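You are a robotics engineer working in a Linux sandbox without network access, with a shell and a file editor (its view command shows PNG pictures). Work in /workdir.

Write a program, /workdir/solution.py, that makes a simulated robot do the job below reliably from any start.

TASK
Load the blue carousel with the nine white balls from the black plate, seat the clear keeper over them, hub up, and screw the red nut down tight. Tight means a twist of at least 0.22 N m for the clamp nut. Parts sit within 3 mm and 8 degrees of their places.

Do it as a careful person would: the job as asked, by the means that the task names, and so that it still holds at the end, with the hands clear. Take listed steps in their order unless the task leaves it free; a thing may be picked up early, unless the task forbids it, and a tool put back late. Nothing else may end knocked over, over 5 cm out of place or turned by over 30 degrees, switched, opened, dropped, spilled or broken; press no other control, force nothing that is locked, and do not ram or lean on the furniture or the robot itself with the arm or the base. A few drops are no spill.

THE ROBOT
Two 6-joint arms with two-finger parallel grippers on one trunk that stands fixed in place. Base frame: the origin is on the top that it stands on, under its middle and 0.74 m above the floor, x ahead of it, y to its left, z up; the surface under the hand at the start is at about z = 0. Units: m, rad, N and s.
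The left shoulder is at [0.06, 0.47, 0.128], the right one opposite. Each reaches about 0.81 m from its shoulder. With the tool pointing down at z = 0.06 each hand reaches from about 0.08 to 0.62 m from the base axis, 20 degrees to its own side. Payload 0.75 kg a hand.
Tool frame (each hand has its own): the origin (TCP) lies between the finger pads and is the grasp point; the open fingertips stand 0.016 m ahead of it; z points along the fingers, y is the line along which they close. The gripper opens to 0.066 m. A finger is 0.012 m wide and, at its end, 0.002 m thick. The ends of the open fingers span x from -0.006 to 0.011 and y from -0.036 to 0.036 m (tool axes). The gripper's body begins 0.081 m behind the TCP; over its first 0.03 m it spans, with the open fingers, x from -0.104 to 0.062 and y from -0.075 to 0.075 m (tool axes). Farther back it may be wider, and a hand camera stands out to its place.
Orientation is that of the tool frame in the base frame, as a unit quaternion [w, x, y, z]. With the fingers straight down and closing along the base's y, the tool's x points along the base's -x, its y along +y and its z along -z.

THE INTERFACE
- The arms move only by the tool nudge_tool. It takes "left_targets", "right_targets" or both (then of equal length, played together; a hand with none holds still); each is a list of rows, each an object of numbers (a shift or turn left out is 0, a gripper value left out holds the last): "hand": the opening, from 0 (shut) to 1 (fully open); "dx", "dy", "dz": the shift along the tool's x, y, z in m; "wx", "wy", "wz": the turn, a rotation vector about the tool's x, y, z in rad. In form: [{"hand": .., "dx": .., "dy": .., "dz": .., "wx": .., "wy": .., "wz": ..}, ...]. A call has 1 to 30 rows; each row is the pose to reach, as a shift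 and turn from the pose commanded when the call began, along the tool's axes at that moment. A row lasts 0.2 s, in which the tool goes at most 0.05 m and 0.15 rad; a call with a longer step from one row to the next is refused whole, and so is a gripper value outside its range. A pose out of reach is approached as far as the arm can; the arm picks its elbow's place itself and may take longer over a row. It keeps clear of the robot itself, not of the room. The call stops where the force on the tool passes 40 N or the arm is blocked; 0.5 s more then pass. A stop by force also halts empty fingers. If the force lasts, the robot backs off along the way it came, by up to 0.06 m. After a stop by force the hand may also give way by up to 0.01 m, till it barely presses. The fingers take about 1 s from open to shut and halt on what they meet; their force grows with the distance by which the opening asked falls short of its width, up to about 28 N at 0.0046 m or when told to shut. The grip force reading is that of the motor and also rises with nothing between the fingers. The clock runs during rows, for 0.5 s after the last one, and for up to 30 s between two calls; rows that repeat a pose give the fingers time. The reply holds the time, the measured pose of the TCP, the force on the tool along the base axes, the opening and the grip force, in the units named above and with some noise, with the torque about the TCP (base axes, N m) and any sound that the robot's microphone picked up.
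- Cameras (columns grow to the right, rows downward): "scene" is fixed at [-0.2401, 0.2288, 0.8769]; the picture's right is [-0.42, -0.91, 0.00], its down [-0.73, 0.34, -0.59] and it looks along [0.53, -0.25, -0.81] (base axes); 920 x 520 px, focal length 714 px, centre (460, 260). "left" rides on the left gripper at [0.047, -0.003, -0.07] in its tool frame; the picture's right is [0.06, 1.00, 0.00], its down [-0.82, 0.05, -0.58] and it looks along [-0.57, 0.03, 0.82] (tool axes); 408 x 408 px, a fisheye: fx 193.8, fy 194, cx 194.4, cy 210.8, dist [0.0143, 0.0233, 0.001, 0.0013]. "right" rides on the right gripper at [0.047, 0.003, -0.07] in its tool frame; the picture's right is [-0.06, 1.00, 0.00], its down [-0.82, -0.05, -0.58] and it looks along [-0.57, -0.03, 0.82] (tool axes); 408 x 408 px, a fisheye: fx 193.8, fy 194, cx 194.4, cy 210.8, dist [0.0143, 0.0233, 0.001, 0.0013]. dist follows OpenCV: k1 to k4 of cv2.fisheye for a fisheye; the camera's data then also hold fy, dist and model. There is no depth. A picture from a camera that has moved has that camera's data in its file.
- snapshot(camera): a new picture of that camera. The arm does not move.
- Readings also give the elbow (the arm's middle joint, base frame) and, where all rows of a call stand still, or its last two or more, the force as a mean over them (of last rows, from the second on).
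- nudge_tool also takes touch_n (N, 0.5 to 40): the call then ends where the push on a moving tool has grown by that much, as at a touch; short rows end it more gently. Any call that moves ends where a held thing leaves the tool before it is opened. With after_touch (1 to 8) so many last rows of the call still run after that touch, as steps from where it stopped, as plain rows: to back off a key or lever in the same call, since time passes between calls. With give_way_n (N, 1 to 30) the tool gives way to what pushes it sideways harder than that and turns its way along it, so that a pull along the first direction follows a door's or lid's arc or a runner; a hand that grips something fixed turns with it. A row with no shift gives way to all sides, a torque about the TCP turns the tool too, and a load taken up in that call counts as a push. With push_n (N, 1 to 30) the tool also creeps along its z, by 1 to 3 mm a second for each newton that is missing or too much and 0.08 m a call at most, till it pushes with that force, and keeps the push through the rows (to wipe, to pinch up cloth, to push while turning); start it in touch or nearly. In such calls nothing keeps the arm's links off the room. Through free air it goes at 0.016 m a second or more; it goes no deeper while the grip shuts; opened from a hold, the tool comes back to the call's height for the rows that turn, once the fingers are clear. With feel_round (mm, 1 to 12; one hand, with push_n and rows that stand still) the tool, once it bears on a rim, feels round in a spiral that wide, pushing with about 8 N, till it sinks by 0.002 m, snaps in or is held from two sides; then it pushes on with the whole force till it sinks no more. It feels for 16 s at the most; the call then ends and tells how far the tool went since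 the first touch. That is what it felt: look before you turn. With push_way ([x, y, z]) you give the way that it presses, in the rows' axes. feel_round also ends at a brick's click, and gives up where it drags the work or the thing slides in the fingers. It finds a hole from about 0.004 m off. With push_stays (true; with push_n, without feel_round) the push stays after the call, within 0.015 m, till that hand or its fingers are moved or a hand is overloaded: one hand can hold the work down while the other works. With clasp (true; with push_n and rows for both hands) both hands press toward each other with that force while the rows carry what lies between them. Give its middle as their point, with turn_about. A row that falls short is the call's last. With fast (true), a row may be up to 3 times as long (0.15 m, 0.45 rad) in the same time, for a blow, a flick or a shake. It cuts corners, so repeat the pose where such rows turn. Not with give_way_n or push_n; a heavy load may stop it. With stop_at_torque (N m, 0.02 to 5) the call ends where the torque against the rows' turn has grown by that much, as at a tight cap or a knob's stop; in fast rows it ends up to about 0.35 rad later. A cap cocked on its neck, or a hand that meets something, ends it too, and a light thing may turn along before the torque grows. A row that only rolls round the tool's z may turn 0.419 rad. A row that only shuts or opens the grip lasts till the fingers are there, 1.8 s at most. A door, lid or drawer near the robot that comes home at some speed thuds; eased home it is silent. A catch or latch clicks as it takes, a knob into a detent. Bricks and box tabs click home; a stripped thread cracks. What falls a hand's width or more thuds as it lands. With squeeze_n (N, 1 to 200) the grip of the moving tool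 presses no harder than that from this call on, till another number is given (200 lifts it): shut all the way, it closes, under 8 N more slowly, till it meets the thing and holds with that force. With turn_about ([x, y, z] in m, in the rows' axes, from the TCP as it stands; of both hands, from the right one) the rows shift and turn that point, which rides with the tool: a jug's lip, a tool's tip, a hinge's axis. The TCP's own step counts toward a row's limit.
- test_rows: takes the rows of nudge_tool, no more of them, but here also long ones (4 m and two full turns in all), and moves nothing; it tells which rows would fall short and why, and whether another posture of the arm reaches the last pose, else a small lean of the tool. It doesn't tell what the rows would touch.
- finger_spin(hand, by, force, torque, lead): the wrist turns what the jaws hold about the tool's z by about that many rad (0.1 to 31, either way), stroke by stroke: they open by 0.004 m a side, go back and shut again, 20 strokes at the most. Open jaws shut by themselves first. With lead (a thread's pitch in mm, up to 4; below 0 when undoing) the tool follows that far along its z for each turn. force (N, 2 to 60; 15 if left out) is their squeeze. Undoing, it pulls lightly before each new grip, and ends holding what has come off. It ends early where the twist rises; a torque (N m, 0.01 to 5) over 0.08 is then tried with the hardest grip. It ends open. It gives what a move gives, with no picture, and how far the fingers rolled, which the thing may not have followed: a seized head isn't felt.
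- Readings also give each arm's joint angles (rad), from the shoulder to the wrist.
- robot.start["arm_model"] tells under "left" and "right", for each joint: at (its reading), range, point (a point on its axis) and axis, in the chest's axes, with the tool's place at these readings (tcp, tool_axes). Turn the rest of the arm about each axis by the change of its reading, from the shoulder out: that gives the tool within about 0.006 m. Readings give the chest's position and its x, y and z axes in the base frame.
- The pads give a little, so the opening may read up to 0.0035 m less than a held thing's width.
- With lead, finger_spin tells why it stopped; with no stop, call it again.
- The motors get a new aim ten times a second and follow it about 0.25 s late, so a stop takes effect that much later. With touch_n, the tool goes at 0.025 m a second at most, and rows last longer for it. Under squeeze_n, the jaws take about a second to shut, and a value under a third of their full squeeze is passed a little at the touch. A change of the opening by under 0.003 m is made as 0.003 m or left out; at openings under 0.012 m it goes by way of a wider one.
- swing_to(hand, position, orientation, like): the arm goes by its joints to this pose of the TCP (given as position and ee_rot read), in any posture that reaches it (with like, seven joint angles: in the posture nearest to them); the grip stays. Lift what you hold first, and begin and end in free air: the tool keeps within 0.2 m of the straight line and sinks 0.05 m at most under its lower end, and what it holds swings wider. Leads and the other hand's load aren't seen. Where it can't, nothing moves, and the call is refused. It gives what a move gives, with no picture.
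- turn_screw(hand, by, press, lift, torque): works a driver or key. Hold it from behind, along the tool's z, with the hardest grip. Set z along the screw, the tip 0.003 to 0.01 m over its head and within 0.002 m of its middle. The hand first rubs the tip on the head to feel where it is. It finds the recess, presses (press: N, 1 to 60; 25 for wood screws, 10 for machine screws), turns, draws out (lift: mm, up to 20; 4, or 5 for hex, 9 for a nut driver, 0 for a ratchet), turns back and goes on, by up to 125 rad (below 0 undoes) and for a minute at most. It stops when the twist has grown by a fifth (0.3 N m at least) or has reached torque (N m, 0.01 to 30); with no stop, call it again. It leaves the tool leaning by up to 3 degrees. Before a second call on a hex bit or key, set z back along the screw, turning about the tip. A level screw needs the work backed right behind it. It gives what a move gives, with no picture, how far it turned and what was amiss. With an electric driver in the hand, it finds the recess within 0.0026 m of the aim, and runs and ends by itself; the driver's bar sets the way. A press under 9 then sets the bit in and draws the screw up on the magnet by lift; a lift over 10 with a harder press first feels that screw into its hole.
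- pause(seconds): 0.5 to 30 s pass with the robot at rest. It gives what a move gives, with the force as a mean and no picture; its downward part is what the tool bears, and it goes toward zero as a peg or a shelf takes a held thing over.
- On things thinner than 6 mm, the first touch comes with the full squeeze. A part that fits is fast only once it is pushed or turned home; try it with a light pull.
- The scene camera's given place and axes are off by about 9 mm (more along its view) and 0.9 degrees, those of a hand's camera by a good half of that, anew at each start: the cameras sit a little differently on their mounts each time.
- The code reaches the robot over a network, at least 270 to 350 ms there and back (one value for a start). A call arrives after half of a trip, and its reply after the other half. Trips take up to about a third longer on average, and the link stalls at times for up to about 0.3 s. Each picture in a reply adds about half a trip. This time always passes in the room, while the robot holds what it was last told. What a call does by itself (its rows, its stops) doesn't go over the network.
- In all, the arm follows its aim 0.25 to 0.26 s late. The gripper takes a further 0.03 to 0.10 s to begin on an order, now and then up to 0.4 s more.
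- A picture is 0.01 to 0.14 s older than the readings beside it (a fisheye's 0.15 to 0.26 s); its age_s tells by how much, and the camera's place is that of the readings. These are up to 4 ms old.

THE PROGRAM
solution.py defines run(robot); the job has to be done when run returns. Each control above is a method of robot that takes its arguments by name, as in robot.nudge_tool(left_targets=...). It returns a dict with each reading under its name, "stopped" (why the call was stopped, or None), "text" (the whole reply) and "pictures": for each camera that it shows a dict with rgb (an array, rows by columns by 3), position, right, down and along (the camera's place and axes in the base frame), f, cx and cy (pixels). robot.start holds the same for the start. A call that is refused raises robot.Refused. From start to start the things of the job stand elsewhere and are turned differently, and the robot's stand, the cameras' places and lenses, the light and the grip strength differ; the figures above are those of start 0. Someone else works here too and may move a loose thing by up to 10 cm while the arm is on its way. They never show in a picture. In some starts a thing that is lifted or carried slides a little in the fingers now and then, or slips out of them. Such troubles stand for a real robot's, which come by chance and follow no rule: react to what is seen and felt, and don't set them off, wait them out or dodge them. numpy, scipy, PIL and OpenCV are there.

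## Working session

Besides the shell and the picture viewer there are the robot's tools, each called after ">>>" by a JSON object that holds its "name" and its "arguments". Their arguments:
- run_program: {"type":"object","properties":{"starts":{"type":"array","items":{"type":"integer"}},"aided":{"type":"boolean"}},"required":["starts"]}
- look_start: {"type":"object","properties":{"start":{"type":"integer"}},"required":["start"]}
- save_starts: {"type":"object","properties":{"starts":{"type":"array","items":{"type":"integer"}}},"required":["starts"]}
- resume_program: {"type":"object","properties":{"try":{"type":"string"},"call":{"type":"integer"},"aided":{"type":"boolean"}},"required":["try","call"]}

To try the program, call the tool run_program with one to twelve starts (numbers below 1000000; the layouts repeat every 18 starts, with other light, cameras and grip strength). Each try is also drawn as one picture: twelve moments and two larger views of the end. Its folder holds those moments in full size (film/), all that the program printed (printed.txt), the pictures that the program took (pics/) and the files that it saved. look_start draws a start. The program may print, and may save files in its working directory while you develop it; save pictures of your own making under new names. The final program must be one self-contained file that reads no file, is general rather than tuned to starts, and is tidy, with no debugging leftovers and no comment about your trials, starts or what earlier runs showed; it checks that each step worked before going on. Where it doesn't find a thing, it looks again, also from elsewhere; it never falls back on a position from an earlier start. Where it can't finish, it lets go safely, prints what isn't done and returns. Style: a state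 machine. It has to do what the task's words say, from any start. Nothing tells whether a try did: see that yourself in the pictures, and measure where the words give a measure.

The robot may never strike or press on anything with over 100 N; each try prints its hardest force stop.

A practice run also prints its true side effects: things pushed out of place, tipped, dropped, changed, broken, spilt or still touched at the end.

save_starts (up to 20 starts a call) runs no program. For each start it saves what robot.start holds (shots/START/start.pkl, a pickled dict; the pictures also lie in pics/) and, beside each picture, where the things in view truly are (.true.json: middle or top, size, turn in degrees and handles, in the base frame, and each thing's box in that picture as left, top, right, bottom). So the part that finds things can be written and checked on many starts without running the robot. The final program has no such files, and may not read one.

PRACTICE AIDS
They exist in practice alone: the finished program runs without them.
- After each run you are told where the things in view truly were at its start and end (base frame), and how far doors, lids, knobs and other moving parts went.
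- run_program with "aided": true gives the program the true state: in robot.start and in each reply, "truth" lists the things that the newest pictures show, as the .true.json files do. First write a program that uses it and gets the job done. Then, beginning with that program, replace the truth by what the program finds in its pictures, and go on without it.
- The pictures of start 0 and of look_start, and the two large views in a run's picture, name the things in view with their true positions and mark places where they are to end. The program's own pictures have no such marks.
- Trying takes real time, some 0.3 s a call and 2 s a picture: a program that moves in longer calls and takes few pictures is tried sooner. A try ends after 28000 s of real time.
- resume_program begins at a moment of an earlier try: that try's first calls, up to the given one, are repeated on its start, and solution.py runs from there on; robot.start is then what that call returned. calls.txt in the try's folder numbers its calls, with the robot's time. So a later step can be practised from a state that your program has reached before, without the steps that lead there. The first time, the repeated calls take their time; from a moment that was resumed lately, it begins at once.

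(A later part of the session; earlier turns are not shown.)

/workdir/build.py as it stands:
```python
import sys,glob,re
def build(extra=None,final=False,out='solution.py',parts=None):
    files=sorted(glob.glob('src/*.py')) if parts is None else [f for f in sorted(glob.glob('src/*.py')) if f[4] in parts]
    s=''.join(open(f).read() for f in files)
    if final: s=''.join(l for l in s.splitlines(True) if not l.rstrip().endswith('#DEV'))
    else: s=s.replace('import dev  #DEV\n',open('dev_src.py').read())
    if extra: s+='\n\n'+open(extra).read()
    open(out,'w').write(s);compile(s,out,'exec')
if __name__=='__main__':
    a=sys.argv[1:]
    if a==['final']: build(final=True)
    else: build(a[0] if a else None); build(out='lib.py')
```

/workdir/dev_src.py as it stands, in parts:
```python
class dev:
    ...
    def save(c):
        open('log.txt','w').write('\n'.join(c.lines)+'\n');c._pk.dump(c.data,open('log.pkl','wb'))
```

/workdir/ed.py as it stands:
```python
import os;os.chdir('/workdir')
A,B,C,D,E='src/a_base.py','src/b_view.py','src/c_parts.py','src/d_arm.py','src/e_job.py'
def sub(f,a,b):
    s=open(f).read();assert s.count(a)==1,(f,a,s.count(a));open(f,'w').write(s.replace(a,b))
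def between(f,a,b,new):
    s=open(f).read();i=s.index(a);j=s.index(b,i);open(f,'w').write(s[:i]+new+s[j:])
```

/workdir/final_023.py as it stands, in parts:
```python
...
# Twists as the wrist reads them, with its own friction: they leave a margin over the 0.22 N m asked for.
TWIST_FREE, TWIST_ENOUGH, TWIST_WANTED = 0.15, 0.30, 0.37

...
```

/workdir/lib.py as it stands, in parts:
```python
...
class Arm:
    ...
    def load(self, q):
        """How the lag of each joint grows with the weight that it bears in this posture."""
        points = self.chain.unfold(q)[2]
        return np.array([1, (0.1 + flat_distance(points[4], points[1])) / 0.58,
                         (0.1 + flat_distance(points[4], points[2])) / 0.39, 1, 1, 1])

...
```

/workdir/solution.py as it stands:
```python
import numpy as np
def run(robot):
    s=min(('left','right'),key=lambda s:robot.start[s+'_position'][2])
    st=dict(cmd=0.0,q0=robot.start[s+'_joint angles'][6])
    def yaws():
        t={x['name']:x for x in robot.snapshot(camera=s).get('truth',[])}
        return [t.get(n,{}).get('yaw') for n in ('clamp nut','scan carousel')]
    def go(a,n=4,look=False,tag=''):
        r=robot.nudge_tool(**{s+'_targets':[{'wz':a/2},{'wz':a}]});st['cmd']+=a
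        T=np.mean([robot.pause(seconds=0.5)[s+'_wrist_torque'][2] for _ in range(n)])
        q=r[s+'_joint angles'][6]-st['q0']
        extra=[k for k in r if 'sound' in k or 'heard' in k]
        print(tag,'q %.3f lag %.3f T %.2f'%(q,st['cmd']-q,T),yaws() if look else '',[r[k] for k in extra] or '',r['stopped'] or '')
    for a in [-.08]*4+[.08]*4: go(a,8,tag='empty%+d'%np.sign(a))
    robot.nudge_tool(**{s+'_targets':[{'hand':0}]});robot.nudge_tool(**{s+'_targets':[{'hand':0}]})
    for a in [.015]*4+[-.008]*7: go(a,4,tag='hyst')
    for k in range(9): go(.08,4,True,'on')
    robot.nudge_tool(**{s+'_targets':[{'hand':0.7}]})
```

>>> {"name": "resume_program", "arguments": {"try": "022_start4218", "call": 210, "aided": true}}

```text
start 4218: the program ran to its end; ended at 819 s after 184 calls; force stops 0; side effects: none; picture: runs/026_start4218/film.png
truly, at the start (base frame, m): scan carousel middle [0.285, -0.013, 0.041], turned -90.0 degrees; sample ball middle [0.132, 0.334, 0.031], turned -122.0 degrees; sample ball middle [0.094, 0.275, 0.031], turned -122.0 degrees; sample ball middle [0.057, 0.216, 0.031], turned -122.0 degrees; sample ball middle [0.191, 0.297, 0.031], turned -122.0 degrees; sample ball middle [0.154, 0.238, 0.031], turned -122.0 degrees; sample ball middle [0.116, 0.179, 0.031], turned -122.0 degrees; sample ball middle [0.25, 0.26, 0.031], turned -122.0 degrees; sample ball middle [0.213, 0.2, 0.031], turned -122.0 degrees; sample ball middle [0.175, 0.141, 0.031], turned -122.0 degrees; ball keeper middle [0.182, -0.238, 0.009], turned -98.0 degrees; clamp nut middle [0.443, -0.049, 0.009], turned -164.0 degrees; pocket plate middle [0.154, 0.238, 0.008], turned -122.0 degrees; battery pack middle [0.308, -0.844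, 0.014], turned -4.0 degrees; turntable platter middle [0.222, -0.828, 0.005], turned -90.0 degrees
truly, at the end (base frame, m): scan carousel middle [0.286, -0.016, 0.041], turned -93.0 degrees; sample ball middle [0.225, 0.023, 0.031], turned -168.0 degrees; sample ball middle [0.265, 0.053, 0.031], turned -84.0 degrees; sample ball middle [0.35, 0.017, 0.031], turned -120.0 degrees; sample ball middle [0.314, 0.05, 0.031], turned -132.0 degrees; sample ball middle [0.282, -0.088, 0.031], turned -6.0 degrees; sample ball middle [0.236, -0.068, 0.031], turned -57.0 degrees; sample ball middle [0.329, -0.073, 0.031], turned -154.0 degrees; sample ball middle [0.214, -0.025, 0.031], turned -126.0 degrees; sample ball middle [0.356, -0.032, 0.031], turned -137.0 degrees; ball keeper middle [0.286, -0.015, 0.056], turned -93.0 degrees; clamp nut middle [0.286, -0.016, 0.073], turned -169.0 degrees; pocket plate middle [0.153, 0.238, 0.008], turned -122.0 degrees
empty-1 q -0.068 lag -0.012 T -0.04   
empty-1 q -0.149 lag -0.011 T -0.02   
empty-1 q -0.224 lag -0.016 T -0.03   
empty-1 q -0.309 lag -0.011 T -0.04   
empty+1 q -0.232 lag -0.008 T 0.01   
empty+1 q -0.156 lag -0.004 T 0.01   
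empty+1 q -0.079 lag -0.001 T 0.00   
empty+1 q 0.005 lag -0.005 T -0.00   
hyst q 0.001 lag 0.014 T 0.19   
hyst q 0.007 lag 0.023 T 0.23   
hyst q 0.017 lag 0.028 T 0.26   
hyst q 0.028 lag 0.032 T 0.29   
hyst q 0.040 lag 0.012 T 0.20   
hyst q 0.042 lag 0.002 T 0.15   
hyst q 0.040 lag -0.004 T 0.11   
hyst q 0.036 lag -0.008 T -0.01   
hyst q 0.035 lag -0.015 T 0.03   
hyst q 0.029 lag -0.017 T -0.03   
hyst q 0.024 lag -0.020 T -0.05   
on q 0.029 lag 0.055 T 0.39 [-161.0, -90.0]  
on q 0.111 lag 0.053 T 0.43 [-163.0, -90.0]  
on q 0.195 lag 0.049 T 0.44 [-164.0, -91.0]  
on q 0.274 lag 0.050 T 0.42 [-165.0, -91.0]  
on q 0.382 lag 0.022 T 0.20 [-166.0, -91.0]  
on q 0.457 lag 0.027 T 0.24 [-166.0, -91.0]  
on q 0.529 lag 0.035 T 0.34 [-167.0, -92.0]  
on q 0.602 lag 0.042 T 0.37 [-169.0, -93.0]  
on q 0.701 lag 0.023 T 0.27 [-169.0, -93.0]
```

```bash
cd /workdir && cp solution.py p7.py && cp final_023.py solution.py
```

```text
(no output)
```

```bash
cd /workdir && python3 - <<'E'
from ed import *
sub(E,"TWIST_FREE, TWIST_ENOUGH, TWIST_WANTED = 0.15, 0.30, 0.37","TWIST_FREE, TWIST_ENOUGH, TWIST_WANTED = 0.15, 0.33, 0.42")
E
python3 build.py final && cp solution.py final_027.py && diff final_023.py solution.py; md5sum solution.py
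```

```text
993c993
< TWIST_FREE, TWIST_ENOUGH, TWIST_WANTED = 0.15, 0.30, 0.37
---
> TWIST_FREE, TWIST_ENOUGH, TWIST_WANTED = 0.15, 0.33, 0.42
7b20b61e0cbfa3cc81a7c19bcc30a137  solution.py
```

>>> {"name": "run_program", "arguments": {"starts": [400,401,402,403,404,405,406,407,408,409,410,411], "aided": false}}

```text
start 400: the program ran to its end; ended at 559 s after 207 calls; force stops 0; side effects: none; picture: runs/027_start400/film.png
truly, at the start (base frame, m): scan carousel middle [0.235, -0.013, 0.041], turned -90.0 degrees; sample ball middle [0.015, 0.264, 0.031], turned -58.0 degrees; sample ball middle [0.052, 0.204, 0.031], turned -58.0 degrees; sample ball middle [0.089, 0.145, 0.031], turned -58.0 degrees; sample ball middle [0.075, 0.301, 0.031], turned -58.0 degrees; sample ball middle [0.112, 0.241, 0.031], turned -58.0 degrees; sample ball middle [0.149, 0.182, 0.031], turned -58.0 degrees; sample ball middle [0.134, 0.338, 0.031], turned -58.0 degrees; sample ball middle [0.171, 0.278, 0.031], turned -58.0 degrees; sample ball middle [0.208, 0.219, 0.031], turned -58.0 degrees; ball keeper middle [0.206, -0.288, 0.009], turned -95.0 degrees; clamp nut middle [0.433, -0.036, 0.009], turned 167.0 degrees; pocket plate middle [0.112, 0.241, 0.008], turned -58.0 degrees
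truly, at the end (base frame, m): scan carousel middle [0.234, -0.015, 0.041], turned -91.0 degrees; sample ball middle [0.261, 0.052, 0.031], turned -25.0 degrees; sample ball middle [0.279, -0.072, 0.031], turned -47.0 degrees; sample ball middle [0.163, -0.026, 0.031], turned -25.0 degrees; sample ball middle [0.211, 0.053, 0.031], turned -8.0 degrees; sample ball middle [0.233, -0.087, 0.031], turned 73.0 degrees; sample ball middle [0.305, -0.03, 0.031], turned -58.0 degrees; sample ball middle [0.173, 0.022, 0.031], turned -106.0 degrees; sample ball middle [0.298, 0.019, 0.031], turned -105.0 degrees; sample ball middle [0.187, -0.069, 0.031], turned -13.0 degrees; ball keeper middle [0.235, -0.014, 0.056], turned -91.0 degrees; clamp nut middle [0.234, -0.015, 0.073], turned 153.0 degrees; pocket plate middle [0.112, 0.241, 0.008], turned -58.0 degrees; battery pack middle [0.258, -0.844, 0.014], turned -4.0 degrees
The nut bore a twist of 0.48 N m.
Done.

start 401: the program ran to its end; ended at 659 s after 244 calls; force stops 0; side effects: none; picture: runs/027_start401/film.png
truly, at the start (base frame, m): scan carousel middle [0.214, -0.047, 0.041], turned -92.0 degrees; sample ball middle [0.214, 0.242, 0.031], turned -86.0 degrees; sample ball middle [0.219, 0.172, 0.031], turned -86.0 degrees; sample ball middle [0.223, 0.102, 0.031], turned -86.0 degrees; sample ball middle [0.283, 0.247, 0.031], turned -86.0 degrees; sample ball middle [0.288, 0.177, 0.031], turned -86.0 degrees; sample ball middle [0.293, 0.107, 0.031], turned -86.0 degrees; sample ball middle [0.353, 0.251, 0.031], turned -86.0 degrees; sample ball middle [0.358, 0.182, 0.031], turned -86.0 degrees; sample ball middle [0.363, 0.112, 0.031], turned -86.0 degrees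; ball keeper middle [0.283, -0.324, 0.009], turned -99.0 degrees; clamp nut middle [0.357, -0.151, 0.009], turned 149.0 degrees; pocket plate middle [0.288, 0.177, 0.008], turned -86.0 degrees
truly, at the end (base frame, m): scan carousel middle [0.214, -0.046, 0.041], turned -92.0 degrees; sample ball middle [0.143, -0.056, 0.031], turned -58.0 degrees; sample ball middle [0.165, -0.1, 0.031], turned -47.0 degrees; sample ball middle [0.241, 0.02, 0.031], turned -52.0 degrees; sample ball middle [0.258, -0.103, 0.031], turned -154.0 degrees; sample ball middle [0.153, -0.008, 0.031], turned -123.0 degrees; sample ball middle [0.211, -0.118, 0.031], turned -89.0 degrees; sample ball middle [0.284, -0.062, 0.031], turned -138.0 degrees; sample ball middle [0.192, 0.022, 0.031], turned -35.0 degrees; sample ball middle [0.278, -0.013, 0.031], turned -114.0 degrees; ball keeper middle [0.214, -0.045, 0.056], turned -52.0 degrees; clamp nut middle [0.214, -0.046, 0.073], turned 151.0 degrees; pocket plate middle [0.288, 0.177, 0.008], turned -86.0 degrees
The nut bore a twist of 0.45 N m.
Done.

start 402: the program ran to its end; ended at 592 s after 221 calls; force stops 0; side effects: none; picture: runs/027_start402/film.png
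truly, at the start (base frame, m): scan carousel middle [0.285, -0.013, 0.041], turned -90.0 degrees; sample ball middle [0.132, 0.334, 0.031], turned -122.0 degrees; sample ball middle [0.094, 0.275, 0.031], turned -122.0 degrees; sample ball middle [0.057, 0.216, 0.031], turned -122.0 degrees; sample ball middle [0.191, 0.297, 0.031], turned -122.0 degrees; sample ball middle [0.154, 0.238, 0.031], turned -122.0 degrees; sample ball middle [0.116, 0.179, 0.031], turned -122.0 degrees; sample ball middle [0.25, 0.26, 0.031], turned -122.0 degrees; sample ball middle [0.213, 0.2, 0.031], turned -122.0 degrees; sample ball middle [0.175, 0.141, 0.031], turned -122.0 degrees; ball keeper middle [0.182, -0.238, 0.009], turned -98.0 degrees; clamp nut middle [0.443, -0.049, 0.009], turned -164.0 degrees; pocket plate middle [0.154, 0.238, 0.008], turned -122.0 degrees; battery pack middle [0.308, -0.844, 0.014], turned -4.0 degrees; turntable platter middle [0.222, -0.828, 0.005], turned -90.0 degrees
truly, at the end (base frame, m): scan carousel middle [0.285, -0.015, 0.041], turned -91.0 degrees; sample ball middle [0.223, 0.022, 0.031], turned -171.0 degrees; sample ball middle [0.262, 0.053, 0.031], turned -72.0 degrees; sample ball middle [0.214, -0.027, 0.031], turned -89.0 degrees; sample ball middle [0.311, 0.052, 0.031], turned -131.0 degrees; sample ball middle [0.348, 0.019, 0.031], turned -141.0 degrees; sample ball middle [0.33, -0.072, 0.031], turned -130.0 degrees; sample ball middle [0.237, -0.07, 0.031], turned -90.0 degrees; sample ball middle [0.356, -0.029, 0.031], turned -149.0 degrees; sample ball middle [0.283, -0.087, 0.031], turned -4.0 degrees; ball keeper middle [0.285, -0.015, 0.056], turned -131.0 degrees; clamp nut middle [0.285, -0.015, 0.073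], turned -161.0 degrees; pocket plate middle [0.154, 0.238, 0.008], turned -122.0 degrees; battery pack middle [0.308, -0.844, 0.014], turned -4.0 degrees; turntable platter middle [0.222, -0.828, 0.005], turned -90.0 degrees
The nut bore a twist of 0.43 N m.
Done.

start 403: the program ran to its end; ended at 584 s after 219 calls; force stops 0; side effects: none; picture: runs/027_start403/film.png
truly, at the start (base frame, m): scan carousel middle [0.185, -0.013, 0.041], turned -90.0 degrees; sample ball middle [0.177, 0.337, 0.031], turned -123.0 degrees; sample ball middle [0.139, 0.278, 0.031], turned -123.0 degrees; sample ball middle [0.101, 0.22, 0.031], turned -123.0 degrees; sample ball middle [0.236, 0.299, 0.031], turned -123.0 degrees; sample ball middle [0.198, 0.24, 0.031], turned -123.0 degrees; sample ball middle [0.16, 0.182, 0.031], turned -123.0 degrees; sample ball middle [0.295, 0.261, 0.031], turned -123.0 degrees; sample ball middle [0.257, 0.202, 0.031], turned -123.0 degrees; sample ball middle [0.219, 0.143, 0.031], turned -123.0 degrees; ball keeper middle [0.113, -0.266, 0.009], turned -86.0 degrees; clamp nut middle [0.356, -0.074, 0.009], turned 152.0 degrees; pocket plate middle [0.198, 0.24, 0.008], turned -123.0 degrees
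truly, at the end (base frame, m): scan carousel middle [0.184, -0.012, 0.041], turned -91.0 degrees; sample ball middle [0.247, 0.022, 0.031], turned -136.0 degrees; sample ball middle [0.21, 0.055, 0.031], turned -90.0 degrees; sample ball middle [0.137, -0.066, 0.031], turned -56.0 degrees; sample ball middle [0.229, -0.068, 0.031], turned -96.0 degrees; sample ball middle [0.123, 0.025, 0.031], turned -148.0 degrees; sample ball middle [0.161, 0.056, 0.031], turned -157.0 degrees; sample ball middle [0.113, -0.023, 0.031], turned -114.0 degrees; sample ball middle [0.255, -0.026, 0.031], turned -152.0 degrees; sample ball middle [0.183, -0.084, 0.031], turned -125.0 degrees; ball keeper middle [0.185, -0.011, 0.056], turned -92.0 degrees; clamp nut middle [0.184, -0.012, 0.073], turned 154.0 degrees; pocket plate middle [0.198, 0.24, 0.008], turned -123.0 degrees
The nut bore a twist of 0.45 N m.
Done.

start 404: the program ran to its end; ended at 586 s after 221 calls; force stops 0; side effects: none; picture: runs/027_start404/film.png
truly, at the start (base frame, m): scan carousel middle [0.212, -0.039, 0.041], turned -91.0 degrees; sample ball middle [0.204, 0.272, 0.031], turned -80.0 degrees; sample ball middle [0.216, 0.203, 0.031], turned -80.0 degrees; sample ball middle [0.227, 0.134, 0.031], turned -80.0 degrees; sample ball middle [0.273, 0.284, 0.031], turned -80.0 degrees; sample ball middle [0.285, 0.215, 0.031], turned -80.0 degrees; sample ball middle [0.296, 0.146, 0.031], turned -80.0 degrees; sample ball middle [0.342, 0.296, 0.031], turned -80.0 degrees; sample ball middle [0.354, 0.227, 0.031], turned -80.0 degrees; sample ball middle [0.366, 0.158, 0.031], turned -80.0 degrees; ball keeper middle [0.267, -0.354, 0.009], turned -107.0 degrees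; clamp nut middle [0.406, -0.114, 0.009], turned 168.0 degrees; pocket plate middle [0.285, 0.215, 0.008], turned -80.0 degrees
truly, at the end (base frame, m): scan carousel middle [0.211, -0.043, 0.041], turned -93.0 degrees; sample ball middle [0.162, -0.097, 0.031], turned -54.0 degrees; sample ball middle [0.19, 0.025, 0.031], turned -13.0 degrees; sample ball middle [0.282, -0.06, 0.031], turned -113.0 degrees; sample ball middle [0.14, -0.053, 0.031], turned -71.0 degrees; sample ball middle [0.151, -0.005, 0.031], turned -117.0 degrees; sample ball middle [0.239, 0.023, 0.031], turned -59.0 degrees; sample ball middle [0.275, -0.011, 0.031], turned -129.0 degrees; sample ball middle [0.255, -0.101, 0.031], turned -60.0 degrees; sample ball middle [0.208, -0.116, 0.031], turned -95.0 degrees; ball keeper middle [0.211, -0.044, 0.056], turned -53.0 degrees; clamp nut middle [0.211, -0.044, 0.073], turned 170.0 degrees; pocket plate middle [0.285, 0.215, 0.008], turned -80.0 degrees
The nut bore a twist of 0.43 N m.
Done.

start 405: the program ran to its end; ended at 637 s after 258 calls; force stops 0; side effects: none; picture: runs/027_start405/film.png
truly, at the start (base frame, m): scan carousel middle [0.185, -0.013, 0.041], turned -90.0 degrees; sample ball middle [0.097, 0.272, 0.031], turned -76.0 degrees; sample ball middle [0.114, 0.204, 0.031], turned -76.0 degrees; sample ball middle [0.131, 0.136, 0.031], turned -76.0 degrees; sample ball middle [0.165, 0.289, 0.031], turned -76.0 degrees; sample ball middle [0.182, 0.221, 0.031], turned -76.0 degrees; sample ball middle [0.199, 0.153, 0.031], turned -76.0 degrees; sample ball middle [0.233, 0.306, 0.031], turned -76.0 degrees; sample ball middle [0.25, 0.238, 0.031], turned -76.0 degrees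; sample ball middle [0.267, 0.17, 0.031], turned -76.0 degrees; ball keeper middle [0.153, -0.276, 0.009], turned -83.0 degrees; clamp nut middle [0.374, -0.022, 0.009], turned 146.0 degrees; pocket plate middle [0.182, 0.221, 0.008], turned -76.0 degrees
truly, at the end (base frame, m): scan carousel middle [0.186, -0.013, 0.041], turned -91.0 degrees; sample ball middle [0.249, 0.021, 0.031], turned -47.0 degrees; sample ball middle [0.256, -0.028, 0.031], turned 21.0 degrees; sample ball middle [0.115, -0.025, 0.031], turned -32.0 degrees; sample ball middle [0.212, 0.054, 0.031], turned -55.0 degrees; sample ball middle [0.138, -0.068, 0.031], turned -30.0 degrees; sample ball middle [0.124, 0.024, 0.031], turned -108.0 degrees; sample ball middle [0.231, -0.07, 0.031], turned -48.0 degrees; sample ball middle [0.184, -0.086, 0.031], turned -91.0 degrees; sample ball middle [0.163, 0.055, 0.031], turned -122.0 degrees; ball keeper middle [0.186, -0.013, 0.056], turned -91.0 degrees; clamp nut middle [0.186, -0.014, 0.073], turned 132.0 degrees; pocket plate middle [0.182, 0.221, 0.008], turned -76.0 degrees
The nut bore a twist of 0.44 N m.
Done.

start 406: the program ran to its end; ended at 629 s after 233 calls; force stops 0; side effects: none; picture: runs/027_start406/film.png
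truly, at the start (base frame, m): scan carousel middle [0.235, -0.055, 0.041], turned -91.0 degrees; sample ball middle [0.139, 0.292, 0.031], turned -118.0 degrees; sample ball middle [0.105, 0.23, 0.031], turned -118.0 degrees; sample ball middle [0.072, 0.169, 0.031], turned -118.0 degrees; sample ball middle [0.2, 0.259, 0.031], turned -118.0 degrees; sample ball middle [0.167, 0.197, 0.031], turned -118.0 degrees; sample ball middle [0.134, 0.136, 0.031], turned -118.0 degrees; sample ball middle [0.262, 0.225, 0.031], turned -118.0 degrees; sample ball middle [0.228, 0.164, 0.031], turned -118.0 degrees; sample ball middle [0.195, 0.102, 0.031], turned -118.0 degrees; ball keeper middle [0.183, -0.291, 0.009], turned -90.0 degrees; clamp nut middle [0.383, -0.141, 0.009], turned -166.0 degrees; pocket plate middle [0.167, 0.197, 0.008], turned -118.0 degrees
truly, at the end (base frame, m): scan carousel middle [0.236, -0.058, 0.041], turned -92.0 degrees; sample ball middle [0.175, -0.02, 0.031], turned -160.0 degrees; sample ball middle [0.3, -0.025, 0.031], turned -132.0 degrees; sample ball middle [0.263, 0.008, 0.031], turned -40.0 degrees; sample ball middle [0.306, -0.074, 0.031], turned -110.0 degrees; sample ball middle [0.233, -0.13, 0.031], turned -117.0 degrees; sample ball middle [0.214, 0.01, 0.031], turned -34.0 degrees; sample ball middle [0.165, -0.068, 0.031], turned -120.0 degrees; sample ball middle [0.28, -0.115, 0.031], turned -152.0 degrees; sample ball middle [0.187, -0.112, 0.031], turned -75.0 degrees; ball keeper middle [0.236, -0.058, 0.056], turned -52.0 degrees; clamp nut middle [0.236, -0.058, 0.073], turned -154.0 degrees; pocket plate middle [0.167, 0.197, 0.008], turned -118.0 degrees
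seat_keeper: the right arm was stopped: stopped in row 6 (right hand): the held thing left the tool; the commanded pose is now the measured one
The nut bore a twist of 0.45 N m.
Done.

start 407: the program ran to its end; ended at 645 s after 263 calls; force stops 0; side effects: none; picture: runs/027_start407/film.png
truly, at the start (base frame, m): scan carousel middle [0.321, 0.006, 0.041], turned -89.0 degrees; sample ball middle [0.187, 0.359, 0.031], turned -108.0 degrees; sample ball middle [0.165, 0.292, 0.031], turned -108.0 degrees; sample ball middle [0.144, 0.226, 0.031], turned -108.0 degrees; sample ball middle [0.254, 0.337, 0.031], turned -108.0 degrees; sample ball middle [0.232, 0.27, 0.031], turned -108.0 degrees; sample ball middle [0.21, 0.204, 0.031], turned -108.0 degrees; sample ball middle [0.32, 0.315, 0.031], turned -108.0 degrees; sample ball middle [0.298, 0.248, 0.031], turned -108.0 degrees; sample ball middle [0.276, 0.182, 0.031], turned -108.0 degrees; ball keeper middle [0.288, -0.295, 0.009], turned -52.0 degrees; clamp nut middle [0.47, -0.087, 0.009], turned 160.0 degrees; pocket plate middle [0.232, 0.27, 0.008], turned -108.0 degrees; battery pack middle [0.308, -0.844, 0.014], turned -4.0 degrees; turntable platter middle [0.222, -0.828, 0.005], turned -90.0 degrees
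truly, at the end (base frame, m): scan carousel middle [0.317, 0.01, 0.041], turned -91.0 degrees; sample ball middle [0.256, 0.047, 0.031], turned -169.0 degrees; sample ball middle [0.294, 0.078, 0.031], turned -84.0 degrees; sample ball middle [0.381, 0.045, 0.031], turned -129.0 degrees; sample ball middle [0.344, 0.077, 0.031], turned -134.0 degrees; sample ball middle [0.388, -0.004, 0.031], turned -141.0 degrees; sample ball middle [0.316, -0.062, 0.031], turned 2.0 degrees; sample ball middle [0.246, -0.001, 0.031], turned -134.0 degrees; sample ball middle [0.27, -0.044, 0.031], turned -77.0 degrees; sample ball middle [0.362, -0.046, 0.031], turned -135.0 degrees; ball keeper middle [0.317, 0.011, 0.056], turned -52.0 degrees; clamp nut middle [0.317, 0.01, 0.073], turned 142.0 degrees; pocket plate middle [0.232, 0.27, 0.008], turned -108.0 degrees; battery pack middle [0.308, -0.844, 0.014], turned -4.0 degrees; turntable platter middle [0.222, -0.828, 0.005], turned -90.0 degrees
The nut bore a twist of 0.38 N m.
Done.

start 408: the program ran to its end; ended at 597 s after 228 calls; force stops 0; side effects: none; picture: runs/027_start408/film.png
truly, at the start (base frame, m): scan carousel middle [0.191, -0.006, 0.041], turned -90.0 degrees; sample ball middle [0.238, 0.288, 0.031], turned -63.0 degrees; sample ball middle [0.269, 0.225, 0.031], turned -63.0 degrees; sample ball middle [0.301, 0.163, 0.031], turned -63.0 degrees; sample ball middle [0.3, 0.319, 0.031], turned -63.0 degrees; sample ball middle [0.332, 0.257, 0.031], turned -63.0 degrees; sample ball middle [0.363, 0.195, 0.031], turned -63.0 degrees; sample ball middle [0.362, 0.351, 0.031], turned -63.0 degrees; sample ball middle [0.394, 0.289, 0.031], turned -63.0 degrees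; sample ball middle [0.426, 0.226, 0.031], turned -63.0 degrees; ball keeper middle [0.201, -0.296, 0.009], turned -71.0 degrees; clamp nut middle [0.394, -0.106, 0.009], turned 170.0 degrees; pocket plate middle [0.332, 0.257, 0.008], turned -63.0 degrees; battery pack middle [0.258, -0.844, 0.014], turned -4.0 degrees
truly, at the end (base frame, m): scan carousel middle [0.193, -0.013, 0.041], turned -94.0 degrees; sample ball middle [0.223, 0.053, 0.031], turned -57.0 degrees; sample ball middle [0.122, -0.02, 0.031], turned -45.0 degrees; sample ball middle [0.143, -0.065, 0.031], turned -27.0 degrees; sample ball middle [0.235, -0.071, 0.031], turned -51.0 degrees; sample ball middle [0.263, -0.031, 0.031], turned -114.0 degrees; sample ball middle [0.188, -0.085, 0.031], turned -79.0 degrees; sample ball middle [0.134, 0.028, 0.031], turned -124.0 degrees; sample ball middle [0.174, 0.056, 0.031], turned -141.0 degrees; sample ball middle [0.258, 0.018, 0.031], turned -91.0 degrees; ball keeper middle [0.193, -0.013, 0.056], turned -54.0 degrees; clamp nut middle [0.193, -0.013, 0.073], turned 173.0 degrees; pocket plate middle [0.332, 0.257, 0.008], turned -63.0 degrees; battery pack middle [0.258, -0.844, 0.014], turned -4.0 degrees
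fetch_nut: the nut does not stay in one place
The nut bore a twist of 0.44 N m.
Done.

start 409: the program ran to its end; ended at 596 s after 222 calls; force stops 0; side effects: none; picture: runs/027_start409/film.png
truly, at the start (base frame, m): scan carousel middle [0.219, -0.06, 0.041], turned -89.0 degrees; sample ball middle [0.19, 0.276, 0.031], turned -99.0 degrees; sample ball middle [0.179, 0.206, 0.031], turned -99.0 degrees; sample ball middle [0.168, 0.137, 0.031], turned -99.0 degrees; sample ball middle [0.259, 0.265, 0.031], turned -99.0 degrees; sample ball middle [0.248, 0.196, 0.031], turned -99.0 degrees; sample ball middle [0.237, 0.126, 0.031], turned -99.0 degrees; sample ball middle [0.328, 0.254, 0.031], turned -99.0 degrees; sample ball middle [0.317, 0.185, 0.031], turned -99.0 degrees; sample ball middle [0.306, 0.115, 0.031], turned -99.0 degrees; ball keeper middle [0.213, -0.32, 0.009], turned -98.0 degrees; clamp nut middle [0.367, -0.21, 0.009], turned 177.0 degrees; pocket plate middle [0.248, 0.196, 0.008], turned -99.0 degrees
truly, at the end (base frame, m): scan carousel middle [0.219, -0.06, 0.041], turned -89.0 degrees; sample ball middle [0.29, -0.072, 0.031], turned -124.0 degrees; sample ball middle [0.193, 0.007, 0.031], turned -25.0 degrees; sample ball middle [0.174, -0.117, 0.031], turned -83.0 degrees; sample ball middle [0.266, -0.115, 0.031], turned -159.0 degrees; sample ball middle [0.281, -0.023, 0.031], turned -122.0 degrees; sample ball middle [0.22, -0.133, 0.031], turned -96.0 degrees; sample ball middle [0.148, -0.074, 0.031], turned -105.0 degrees; sample ball middle [0.156, -0.026, 0.031], turned -140.0 degrees; sample ball middle [0.242, 0.008, 0.031], turned -110.0 degrees; ball keeper middle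 [0.22, -0.06, 0.056], turned -89.0 degrees; clamp nut middle [0.219, -0.061, 0.073], turned -178.0 degrees; pocket plate middle [0.248, 0.196, 0.008], turned -99.0 degrees
The nut bore a twist of 0.45 N m.
Done.

start 410: the program ran to its end; ended at 550 s after 209 calls; force stops 0; side effects: none; picture: runs/027_start410/film.png
truly, at the start (base frame, m): scan carousel middle [0.176, 0.005, 0.041], turned -89.0 degrees; sample ball middle [0.204, 0.304, 0.031], turned -94.0 degrees; sample ball middle [0.2, 0.234, 0.031], turned -94.0 degrees; sample ball middle [0.195, 0.165, 0.031], turned -94.0 degrees; sample ball middle [0.274, 0.3, 0.031], turned -94.0 degrees; sample ball middle [0.269, 0.23, 0.031], turned -94.0 degrees; sample ball middle [0.265, 0.16, 0.031], turned -94.0 degrees; sample ball middle [0.344, 0.295, 0.031], turned -94.0 degrees; sample ball middle [0.339, 0.226, 0.031], turned -94.0 degrees; sample ball middle [0.335, 0.156, 0.031], turned -94.0 degrees; ball keeper middle [0.067, -0.256, 0.009], turned -102.0 degrees; clamp nut middle [0.315, -0.15, 0.009], turned -171.0 degrees; pocket plate middle [0.269, 0.23, 0.008], turned -94.0 degrees
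truly, at the end (base frame, m): scan carousel middle [0.177, 0.003, 0.041], turned -90.0 degrees; sample ball middle [0.223, -0.052, 0.031], turned -60.0 degrees; sample ball middle [0.177, -0.069, 0.031], turned -83.0 degrees; sample ball middle [0.106, -0.01, 0.031], turned -61.0 degrees; sample ball middle [0.239, 0.039, 0.031], turned -123.0 degrees; sample ball middle [0.114, 0.039, 0.031], turned -123.0 degrees; sample ball middle [0.152, 0.071, 0.031], turned -140.0 degrees; sample ball middle [0.201, 0.071, 0.031], turned -100.0 degrees; sample ball middle [0.131, -0.052, 0.031], turned -54.0 degrees; sample ball middle [0.248, -0.009, 0.031], turned -20.0 degrees; ball keeper middle [0.177, 0.003, 0.056], turned -130.0 degrees; clamp nut middle [0.177, 0.003, 0.073], turned -170.0 degrees; pocket plate middle [0.27, 0.23, 0.008], turned -94.0 degrees
The nut bore a twist of 0.43 N m.
Done.

start 411: the program ran to its end; ended at 597 s after 244 calls; force stops 0; side effects: none; picture: runs/027_start411/film.png
truly, at the start (base frame, m): scan carousel middle [0.238, 0.0, 0.041], turned -97.0 degrees; sample ball middle [0.211, 0.359, 0.031], turned -114.0 degrees; sample ball middle [0.182, 0.295, 0.031], turned -114.0 degrees; sample ball middle [0.153, 0.231, 0.031], turned -114.0 degrees; sample ball middle [0.274, 0.33, 0.031], turned -114.0 degrees; sample ball middle [0.246, 0.266, 0.031], turned -114.0 degrees; sample ball middle [0.217, 0.202, 0.031], turned -114.0 degrees; sample ball middle [0.338, 0.301, 0.031], turned -114.0 degrees; sample ball middle [0.31, 0.237, 0.031], turned -114.0 degrees; sample ball middle [0.281, 0.173, 0.031], turned -114.0 degrees; ball keeper middle [0.194, -0.255, 0.009], turned -110.0 degrees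; clamp nut middle [0.443, -0.058, 0.009], turned -159.0 degrees; pocket plate middle [0.246, 0.266, 0.008], turned -114.0 degrees; battery pack middle [0.308, -0.844, 0.014], turned -4.0 degrees; turntable platter middle [0.222, -0.828, 0.005], turned -90.0 degrees
truly, at the end (base frame, m): scan carousel middle [0.238, -0.002, 0.041], turned -98.0 degrees; sample ball middle [0.272, 0.061, 0.031], turned -121.0 degrees; sample ball middle [0.181, 0.042, 0.031], turned -23.0 degrees; sample ball middle [0.166, -0.004, 0.031], turned -97.0 degrees; sample ball middle [0.223, 0.068, 0.031], turned -154.0 degrees; sample ball middle [0.184, -0.05, 0.031], turned -88.0 degrees; sample ball middle [0.305, 0.025, 0.031], turned -161.0 degrees; sample ball middle [0.306, -0.024, 0.031], turned -63.0 degrees; sample ball middle [0.228, -0.073, 0.031], turned -30.0 degrees; sample ball middle [0.276, -0.063, 0.031], turned -145.0 degrees; ball keeper middle [0.238, -0.002, 0.056], turned -98.0 degrees; clamp nut middle [0.238, -0.002, 0.073], turned -175.0 degrees; pocket plate middle [0.246, 0.266, 0.008], turned -114.0 degrees; battery pack middle [0.308, -0.844, 0.014], turned -4.0 degrees
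The nut bore a twist of 0.49 N m.
Done.
```

```bash
cd /workdir && md5sum solution.py final_027.py && wc -l solution.py && ls runs | tail -20 && cat chk.py | head -60
```

```text
7b20b61e0cbfa3cc81a7c19bcc30a137  solution.py
7b20b61e0cbfa3cc81a7c19bcc30a137  final_027.py
1649 solution.py
023_start307
023_start308
023_start309
023_start310
023_start311
024_start309
025_start311
026_start4218
027_start400
027_start401
027_start402
027_start403
027_start404
027_start405
027_start406
027_start407
027_start408
027_start409
027_start410
027_start411
import numpy as np
# end states as reported: carousel (x,y,yaw), balls, keeper (x,y,z,yaw), nut (x,y,z), in mm
D={
300:((191,-7,-91),[(120,-19),(168,60),(237,-63),(144,-62),(130,29),(190,-80),(217,60),(262,-21),(254,28)],(191,-8,56,-51),(191,-8,73)),
301:((219,-63,-90),[(157,-27),(173,-118),(148,-75),(194,5),(244,5),(265,-118),(281,-27),(219,-135),(290,-76)],(219,-62,56,-90),(219,-63,73)),
302:((177,0,-91),[(222,-56),(176,-72),(106,-11),(240,35),(248,-13),(202,67),(153,68),(130,-54),(115,37)],(177,0,56,-131),(177,0,73)),
303:((158,-50,-100),[(195,12),(146,21),(103,-96),(194,-113),(145,-121),(103,-3),(226,-75),(226,-26),(86,-50)],(159,-49,56,-100),(158,-50,73)),
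304:((241,68,-92),[(267,135),(169,58),(239,-4),(218,136),(285,12),(311,54),(193,14),(304,102),(179,106)],(241,69,56,-92),(241,68,73)),
305:((222,-50,-88),[(158,-16),(195,17),(270,-104),(283,-12),(152,-65),(244,18),(178,-107),(225,-122),(293,-60)],(222,-49,56,-48),(222,-50,73)),
306:((237,-23,-87),[(298,16),(173,9),(194,-81),(167,-40),(242,-95),(209,43),(258,46),(287,-76),(309,-32)],(238,-23,56,-7),(237,-23,73)),
307:((266,-2,-97),[(208,41),(299,61),(213,-51),(250,68),(194,-6),(334,-24),(304,-63),(256,-74),(332,25)],(266,-3,56,-97),(266,-3,73)),
308:((283,-56,-87),[(286,-128),(304,12),(219,-23),(344,-17),(213,-72),(255,10),(239,-114),(354,-66),(332,-109)],(283,-56,56,-47),(283,-56,73)),
309:((234,-36,-102),[(162,-33),(273,24),(267,-100),(177,-80),(303,-15),(218,-107),(300,-64),(181,12),(224,35)],(234,-36,56,-63),(234,-36,73)),
310:((235,-12,-90),[(173,24),(281,-68),(164,-25),(210,55),(188,-68),(305,-26),(260,55),(297,23),(234,-85)],(235,-12,56,-91),(235,-13,73)),
311:((213,-104,-93),[(277,-72),(241,-39),(192,-36),(208,-177),(163,-157),(141,-113),(256,-162),(283,-121),(152,-65)],(212,-104,56,-53),(213,-105,73)),
}
for s,(c,b,k,n) in D.items():
    a=np.radians(c[2]+40*np.arange(9));seat=np.array(c[:2])+72*np.c_[np.cos(a),np.sin(a)]
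    d=np.linalg.norm(np.array(b)[:,None]-seat,axis=2)
    print(s,'pockets',len(set(d.argmin(1))),'worst ball mm %.1f'%d.min(1).max(),'keeper mm %.1f'%np.hypot(k[0]-c[0],k[1]-c[1]),'deg',(k[3]-c[2]+20)%40-20,'nut mm %.1f'%np.hypot(n[0]-c[0],n[1]-c[1]))
```

```bash
cd /workdir && for s in 406 407 408; do echo == $s; ls runs/027_start$s; cat runs/027_start$s/printed.txt; done
```

```text
== 406
calls.txt
film
film.png
pics
printed.txt
solution.py
seat_keeper: the right arm was stopped: stopped in row 6 (right hand): the held thing left the tool; the commanded pose is now the measured one
The nut bore a twist of 0.45 N m.
Done.
== 407
calls.txt
film
film.png
pics
printed.txt
solution.py
The nut bore a twist of 0.38 N m.
Done.
== 408
calls.txt
film
film.png
pics
printed.txt
solution.py
fetch_nut: the nut does not stay in one place
The nut bore a twist of 0.44 N m.
Done.
```

```bash
cd /workdir && ls runs/027_start408/pics | tail -60; ls runs/027_start408/film; tail -90 runs/027_start408/calls.txt | cut -c1-170
```

```text
119_left.json
119_left.png
124_left.json
124_left.png
125_scene.json
125_scene.png
129_right.json
129_right.png
132_right.json
132_right.png
134_right.json
134_right.png
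136_right.json
136_right.png
140_right.json
140_right.png
142_right.json
142_right.png
146_right.json
146_right.png
152_right.json
152_right.png
156_right.json
156_right.png
157_scene.json
157_scene.png
159_right.json
159_right.png
161_right.json
161_right.png
163_right.json
163_right.png
165_right.json
165_right.png
168_scene.json
168_scene.png
170_right.json
170_right.png
172_right.json
172_right.png
174_right.json
174_right.png
179_right.json
179_right.png
182_right.json
182_right.png
185_right.json
185_right.png
188_right.json
188_right.png
198_right.json
198_right.png
208_right.json
208_right.png
218_right.json
218_right.png
228_right.json
228_right.png
267_right.json
267_right.png
00_0s.png
01_21s.png
02_53s.png
03_90s.png
04_118s.png
05_152s.png
06_202s.png
07_258s.png
08_316s.png
09_395s.png
10_499s.png
11_597s.png
139 378.6 s snapshot
140 383.3 s nudge_tool
141 383.6 s snapshot
142 388.4 s nudge_tool
143 389.8 s nudge_tool
144 395.2 s nudge_tool
145 395.6 s snapshot
146 398.3 s nudge_tool
147 401.1 s nudge_tool
148 401.4 s snapshot
149 403.0 s nudge_tool
150 405.6 s nudge_tool
151 406.0 s snapshot
152 407.3 s nudge_tool
153 410.9 s nudge_tool
154 411.2 s snapshot
155 414.7 s nudge_tool
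156 421.2 s nudge_tool
157 424.0 s nudge_tool
158 430.2 s nudge_tool
159 433.0 s nudge_tool
160 440.9 s nudge_tool
161 443.6 s nudge_tool
162 443.9 s snapshot
163 445.9 s nudge_tool
164 447.8 s nudge_tool
165 454.4 s nudge_tool
166 457.2 s nudge_tool
167 463.4 s nudge_tool
168 466.2 s nudge_tool
169 473.6 s nudge_tool
170 476.4 s nudge_tool
171 476.7 s snapshot
172 478.7 s nudge_tool
173 480.5 s nudge_tool
174 486.7 s nudge_tool
175 489.5 s nudge_tool
176 496.2 s nudge_tool
177 499.1 s nudge_tool
178 505.5 s nudge_tool
179 508.4 s nudge_tool
180 508.7 s snapshot
181 510.6 s nudge_tool
182 512.4 s nudge_tool
183 519.5 s nudge_tool
184 522.3 s nudge_tool
185 528.7 s nudge_tool
186 531.6 s nudge_tool
187 538.1 s nudge_tool
188 539.3 s nudge_tool
189 539.6 s snapshot
190 540.8 s swing_to
191 542.6 s nudge_tool
192 544.5 s nudge_tool
193 545.7 s nudge_tool
194 547.1 s nudge_tool
195 548.4 s pause
196 549.7 s pause
197 551.0 s pause
198 552.4 s pause
199 553.8 s nudge_tool
200 555.1 s pause
201 556.4 s pause
202 557.7 s pause
203 559.0 s pause
204 560.6 s nudge_tool
205 562.0 s pause
206 563.3 s pause
207 564.6 s pause
208 565.9 s pause
209 567.3 s nudge_tool
210 568.7 s pause
211 570.0 s pause
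212 571.3 s pause
213 572.6 s pause
214 574.0 s nudge_tool
215 575.3 s pause
216 576.7 s pause
217 578.0 s pause
218 579.5 s pause
219 580.9 s nudge_tool
220 582.1 s pause
221 583.5 s pause
222 584.8 s pause
223 586.1 s pause
224 587.3 s nudge_tool
225 590.3 s nudge_tool
226 590.6 s snapshot
227 595.2 s nudge_tool
228 597.2 s nudge_tool
```

View /workdir/runs/027_start408/film.png

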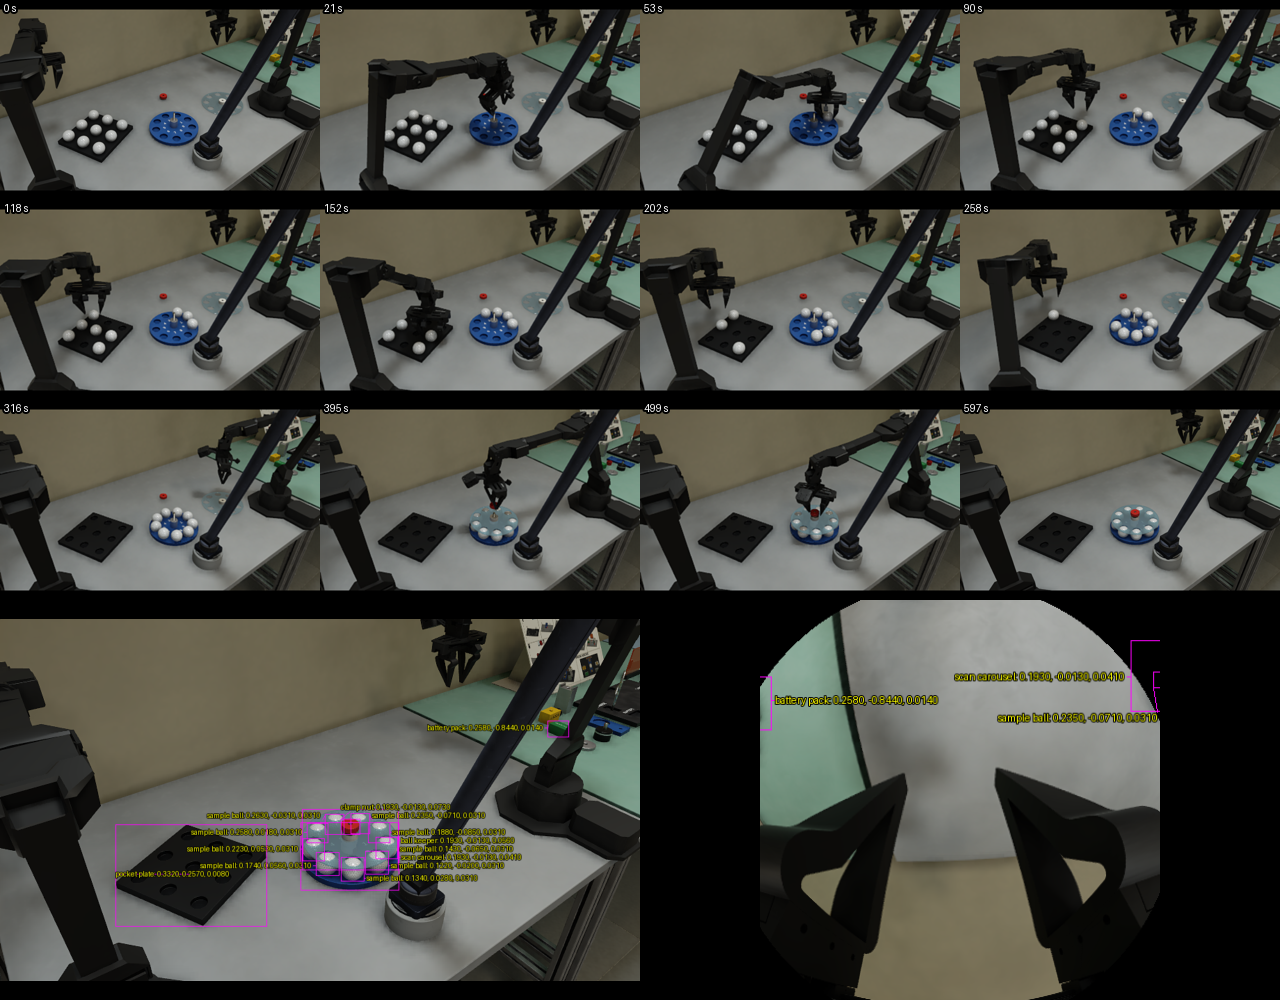

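```bash
cd /workdir && grep -n "does not stay" -B45 -A25 solution.py
```

```text
1425-
1426-    def next_move(self):
1427-        """An arm, a ball and a pocket for it, or None.
1428-
1429-        Pockets beyond the loading arm's reach are filled by the other arm from pockets
1430-        that both can reach.
1431-        """
1432-        for limit in (EASY, LAST_RESORT):
1433-            picks = {arm: self.balls_for(arm, limit) for arm in self.arms}
1434-            for arm, other in itertools.permutations(self.working_arm_first()):
1435-                pockets = self.pockets_for(arm, limit)
1436-                if pockets and picks[arm]:
1437-                    return arm, picks[arm][0], pockets[0]
1438-                if pockets and picks[other]:
1439-                    served = self.pockets_for(other, limit, range(9))
1440-                    beyond = [k for k in pockets if k not in served]
1441-                    sources = self.pockets_for(arm, limit, [k for k in served if self.filled[k]])
1442-                    if beyond and sources:
1443-                        return arm, self.seats()[sources[-1]], beyond[0]
1444-        return None
1445-
1446-    # -- the keeper and the nut
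1447-
1448-    def approach(self, part, find):
1449-        """Find a part, bring the open hand over it and return its pose as seen from there."""
1450-        pose = next(filter(None, (find(view, spread) for view, spread in self.overviews())), None)
1451-        if pose is None:
1452-            raise Trouble(f"the {part.name} is nowhere to be seen")
1453-        pose = Pose(pose.p * [1, 1, pose.p[2] > 0.025])
1454-        self.use(min(self.arms, key=lambda arm: self.part_stance(arm, part, pose)[0]))
1455-        arm = self.arm
1456-        arm.open_to(PART_OPENING)
1457-        arm.travel(self.part_stance(arm, part, pose)[1])
1458-        for _ in range(4):
1459-            expected, pose = pose, find(arm.look(), FINE)
1460-            if pose is None:
1461-                raise Trouble(f"the {part.name} is not where it was")
1462-            low = arm.pose.p[2] < pose.p[2] + 0.09
1463-            if low and flat_distance(pose.p, expected.p) < 0.008:
1464-                return pose
1465-            goal = self.part_stance(arm, part, pose)[1]
1466-            if flat_distance(goal[:3], arm.pose.p) < 0.035:
1467-                arm.go(goal + [0, 0, 0.052, 0, 0, 0])
1468-            else:
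1469-                arm.travel(goal)
1470:        raise Trouble(f"the {part.name} does not stay in one place")
1471-
1472-    def part_stance(self, arm, part, pose):
1473-        """The best stance for a grip that clears the carousel and also suits the stud, with its cost."""
1474-        drums = COVERED_DRUMS if flat_distance(pose.p, self.carousel.p) > CAROUSEL_R else COVERED_DRUMS[:2]
1475-        choices = []
1476-        for pitch in PITCHES[2:]:
1477-            stances = holds(pose @ (part.grip_z * UP), PART_HOLD, pitches=[pitch])
1478-            cost, goal = arm.best(stances, crowding(stances, PART_OPENING, [], self.carousel.p, drums))
1479-            on_stud = holds(self.carousel.p + (STUD_Z + part.grip_z - 0.015) * UP, PART_HOLD, pitches=[pitch])
1480-            choices.append((cost + arm.best(on_stud)[0] + 20 * pitch, goal))
1481-        return min(choices, key=lambda choice: choice[0])
1482-
1483-    def pick_part(self, part, pose):
1484-        """Grip the keeper or the nut where it has just been seen."""
1485-        arm = self.arm
1486-        goal = self.part_stance(arm, part, pose)[1]
1487-        arm.open_to(PART_OPENING)
1488-        if arm.pose.p[2] > goal[2] + 0.065 or abs(arm.stance[3] - goal[3]) > 0.3:
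1489-            arm.travel(goal)
1490-            arm.descend(goal)
1491-        arm.reach(goal, 0.0015, 0.0012)
1492-        self.take_hold(part)
1493-        self.held = arm.pose.inverse() @ pose
1494-
1495-    def look_past_part(self):
```

```bash
cd /workdir && cat > mont408.py <<'E'
from PIL import Image, ImageDraw
import glob, json
d='runs/027_start408/pics/'
names=['157_scene','159_right','161_right','163_right','165_right','168_scene','170_right','172_right','174_right','179_right']
W=Image.new('RGB',(5*408,2*408))
for i,n in enumerate(names):
    im=Image.open(d+n+'.png').convert('RGB')
    if 'scene' in n: im=im.crop((300,100,708,508))
    ImageDraw.Draw(im).text((5,5),n,fill='yellow')
    W.paste(im,((i%5)*408,(i//5)*408))
    j=json.load(open(d+n+'.json'))
    print(n,j.get('position'))
W.save('m408.png')
E
python3 mont408.py
```

```text
157_scene [-0.3916, 0.4792, 0.6513]
159_right [0.406, -0.1546, 0.1973]
161_right [0.3604, -0.1367, 0.1969]
163_right [0.3624, -0.1384, 0.1432]
165_right [0.4089, -0.1705, 0.1967]
168_scene [-0.3916, 0.4792, 0.6513]
170_right [0.4566, -0.1869, 0.1968]
172_right [0.4066, -0.1687, 0.196]
174_right [0.4075, -0.1697, 0.1425]
179_right [0.1736, -0.0492, 0.1958]
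```

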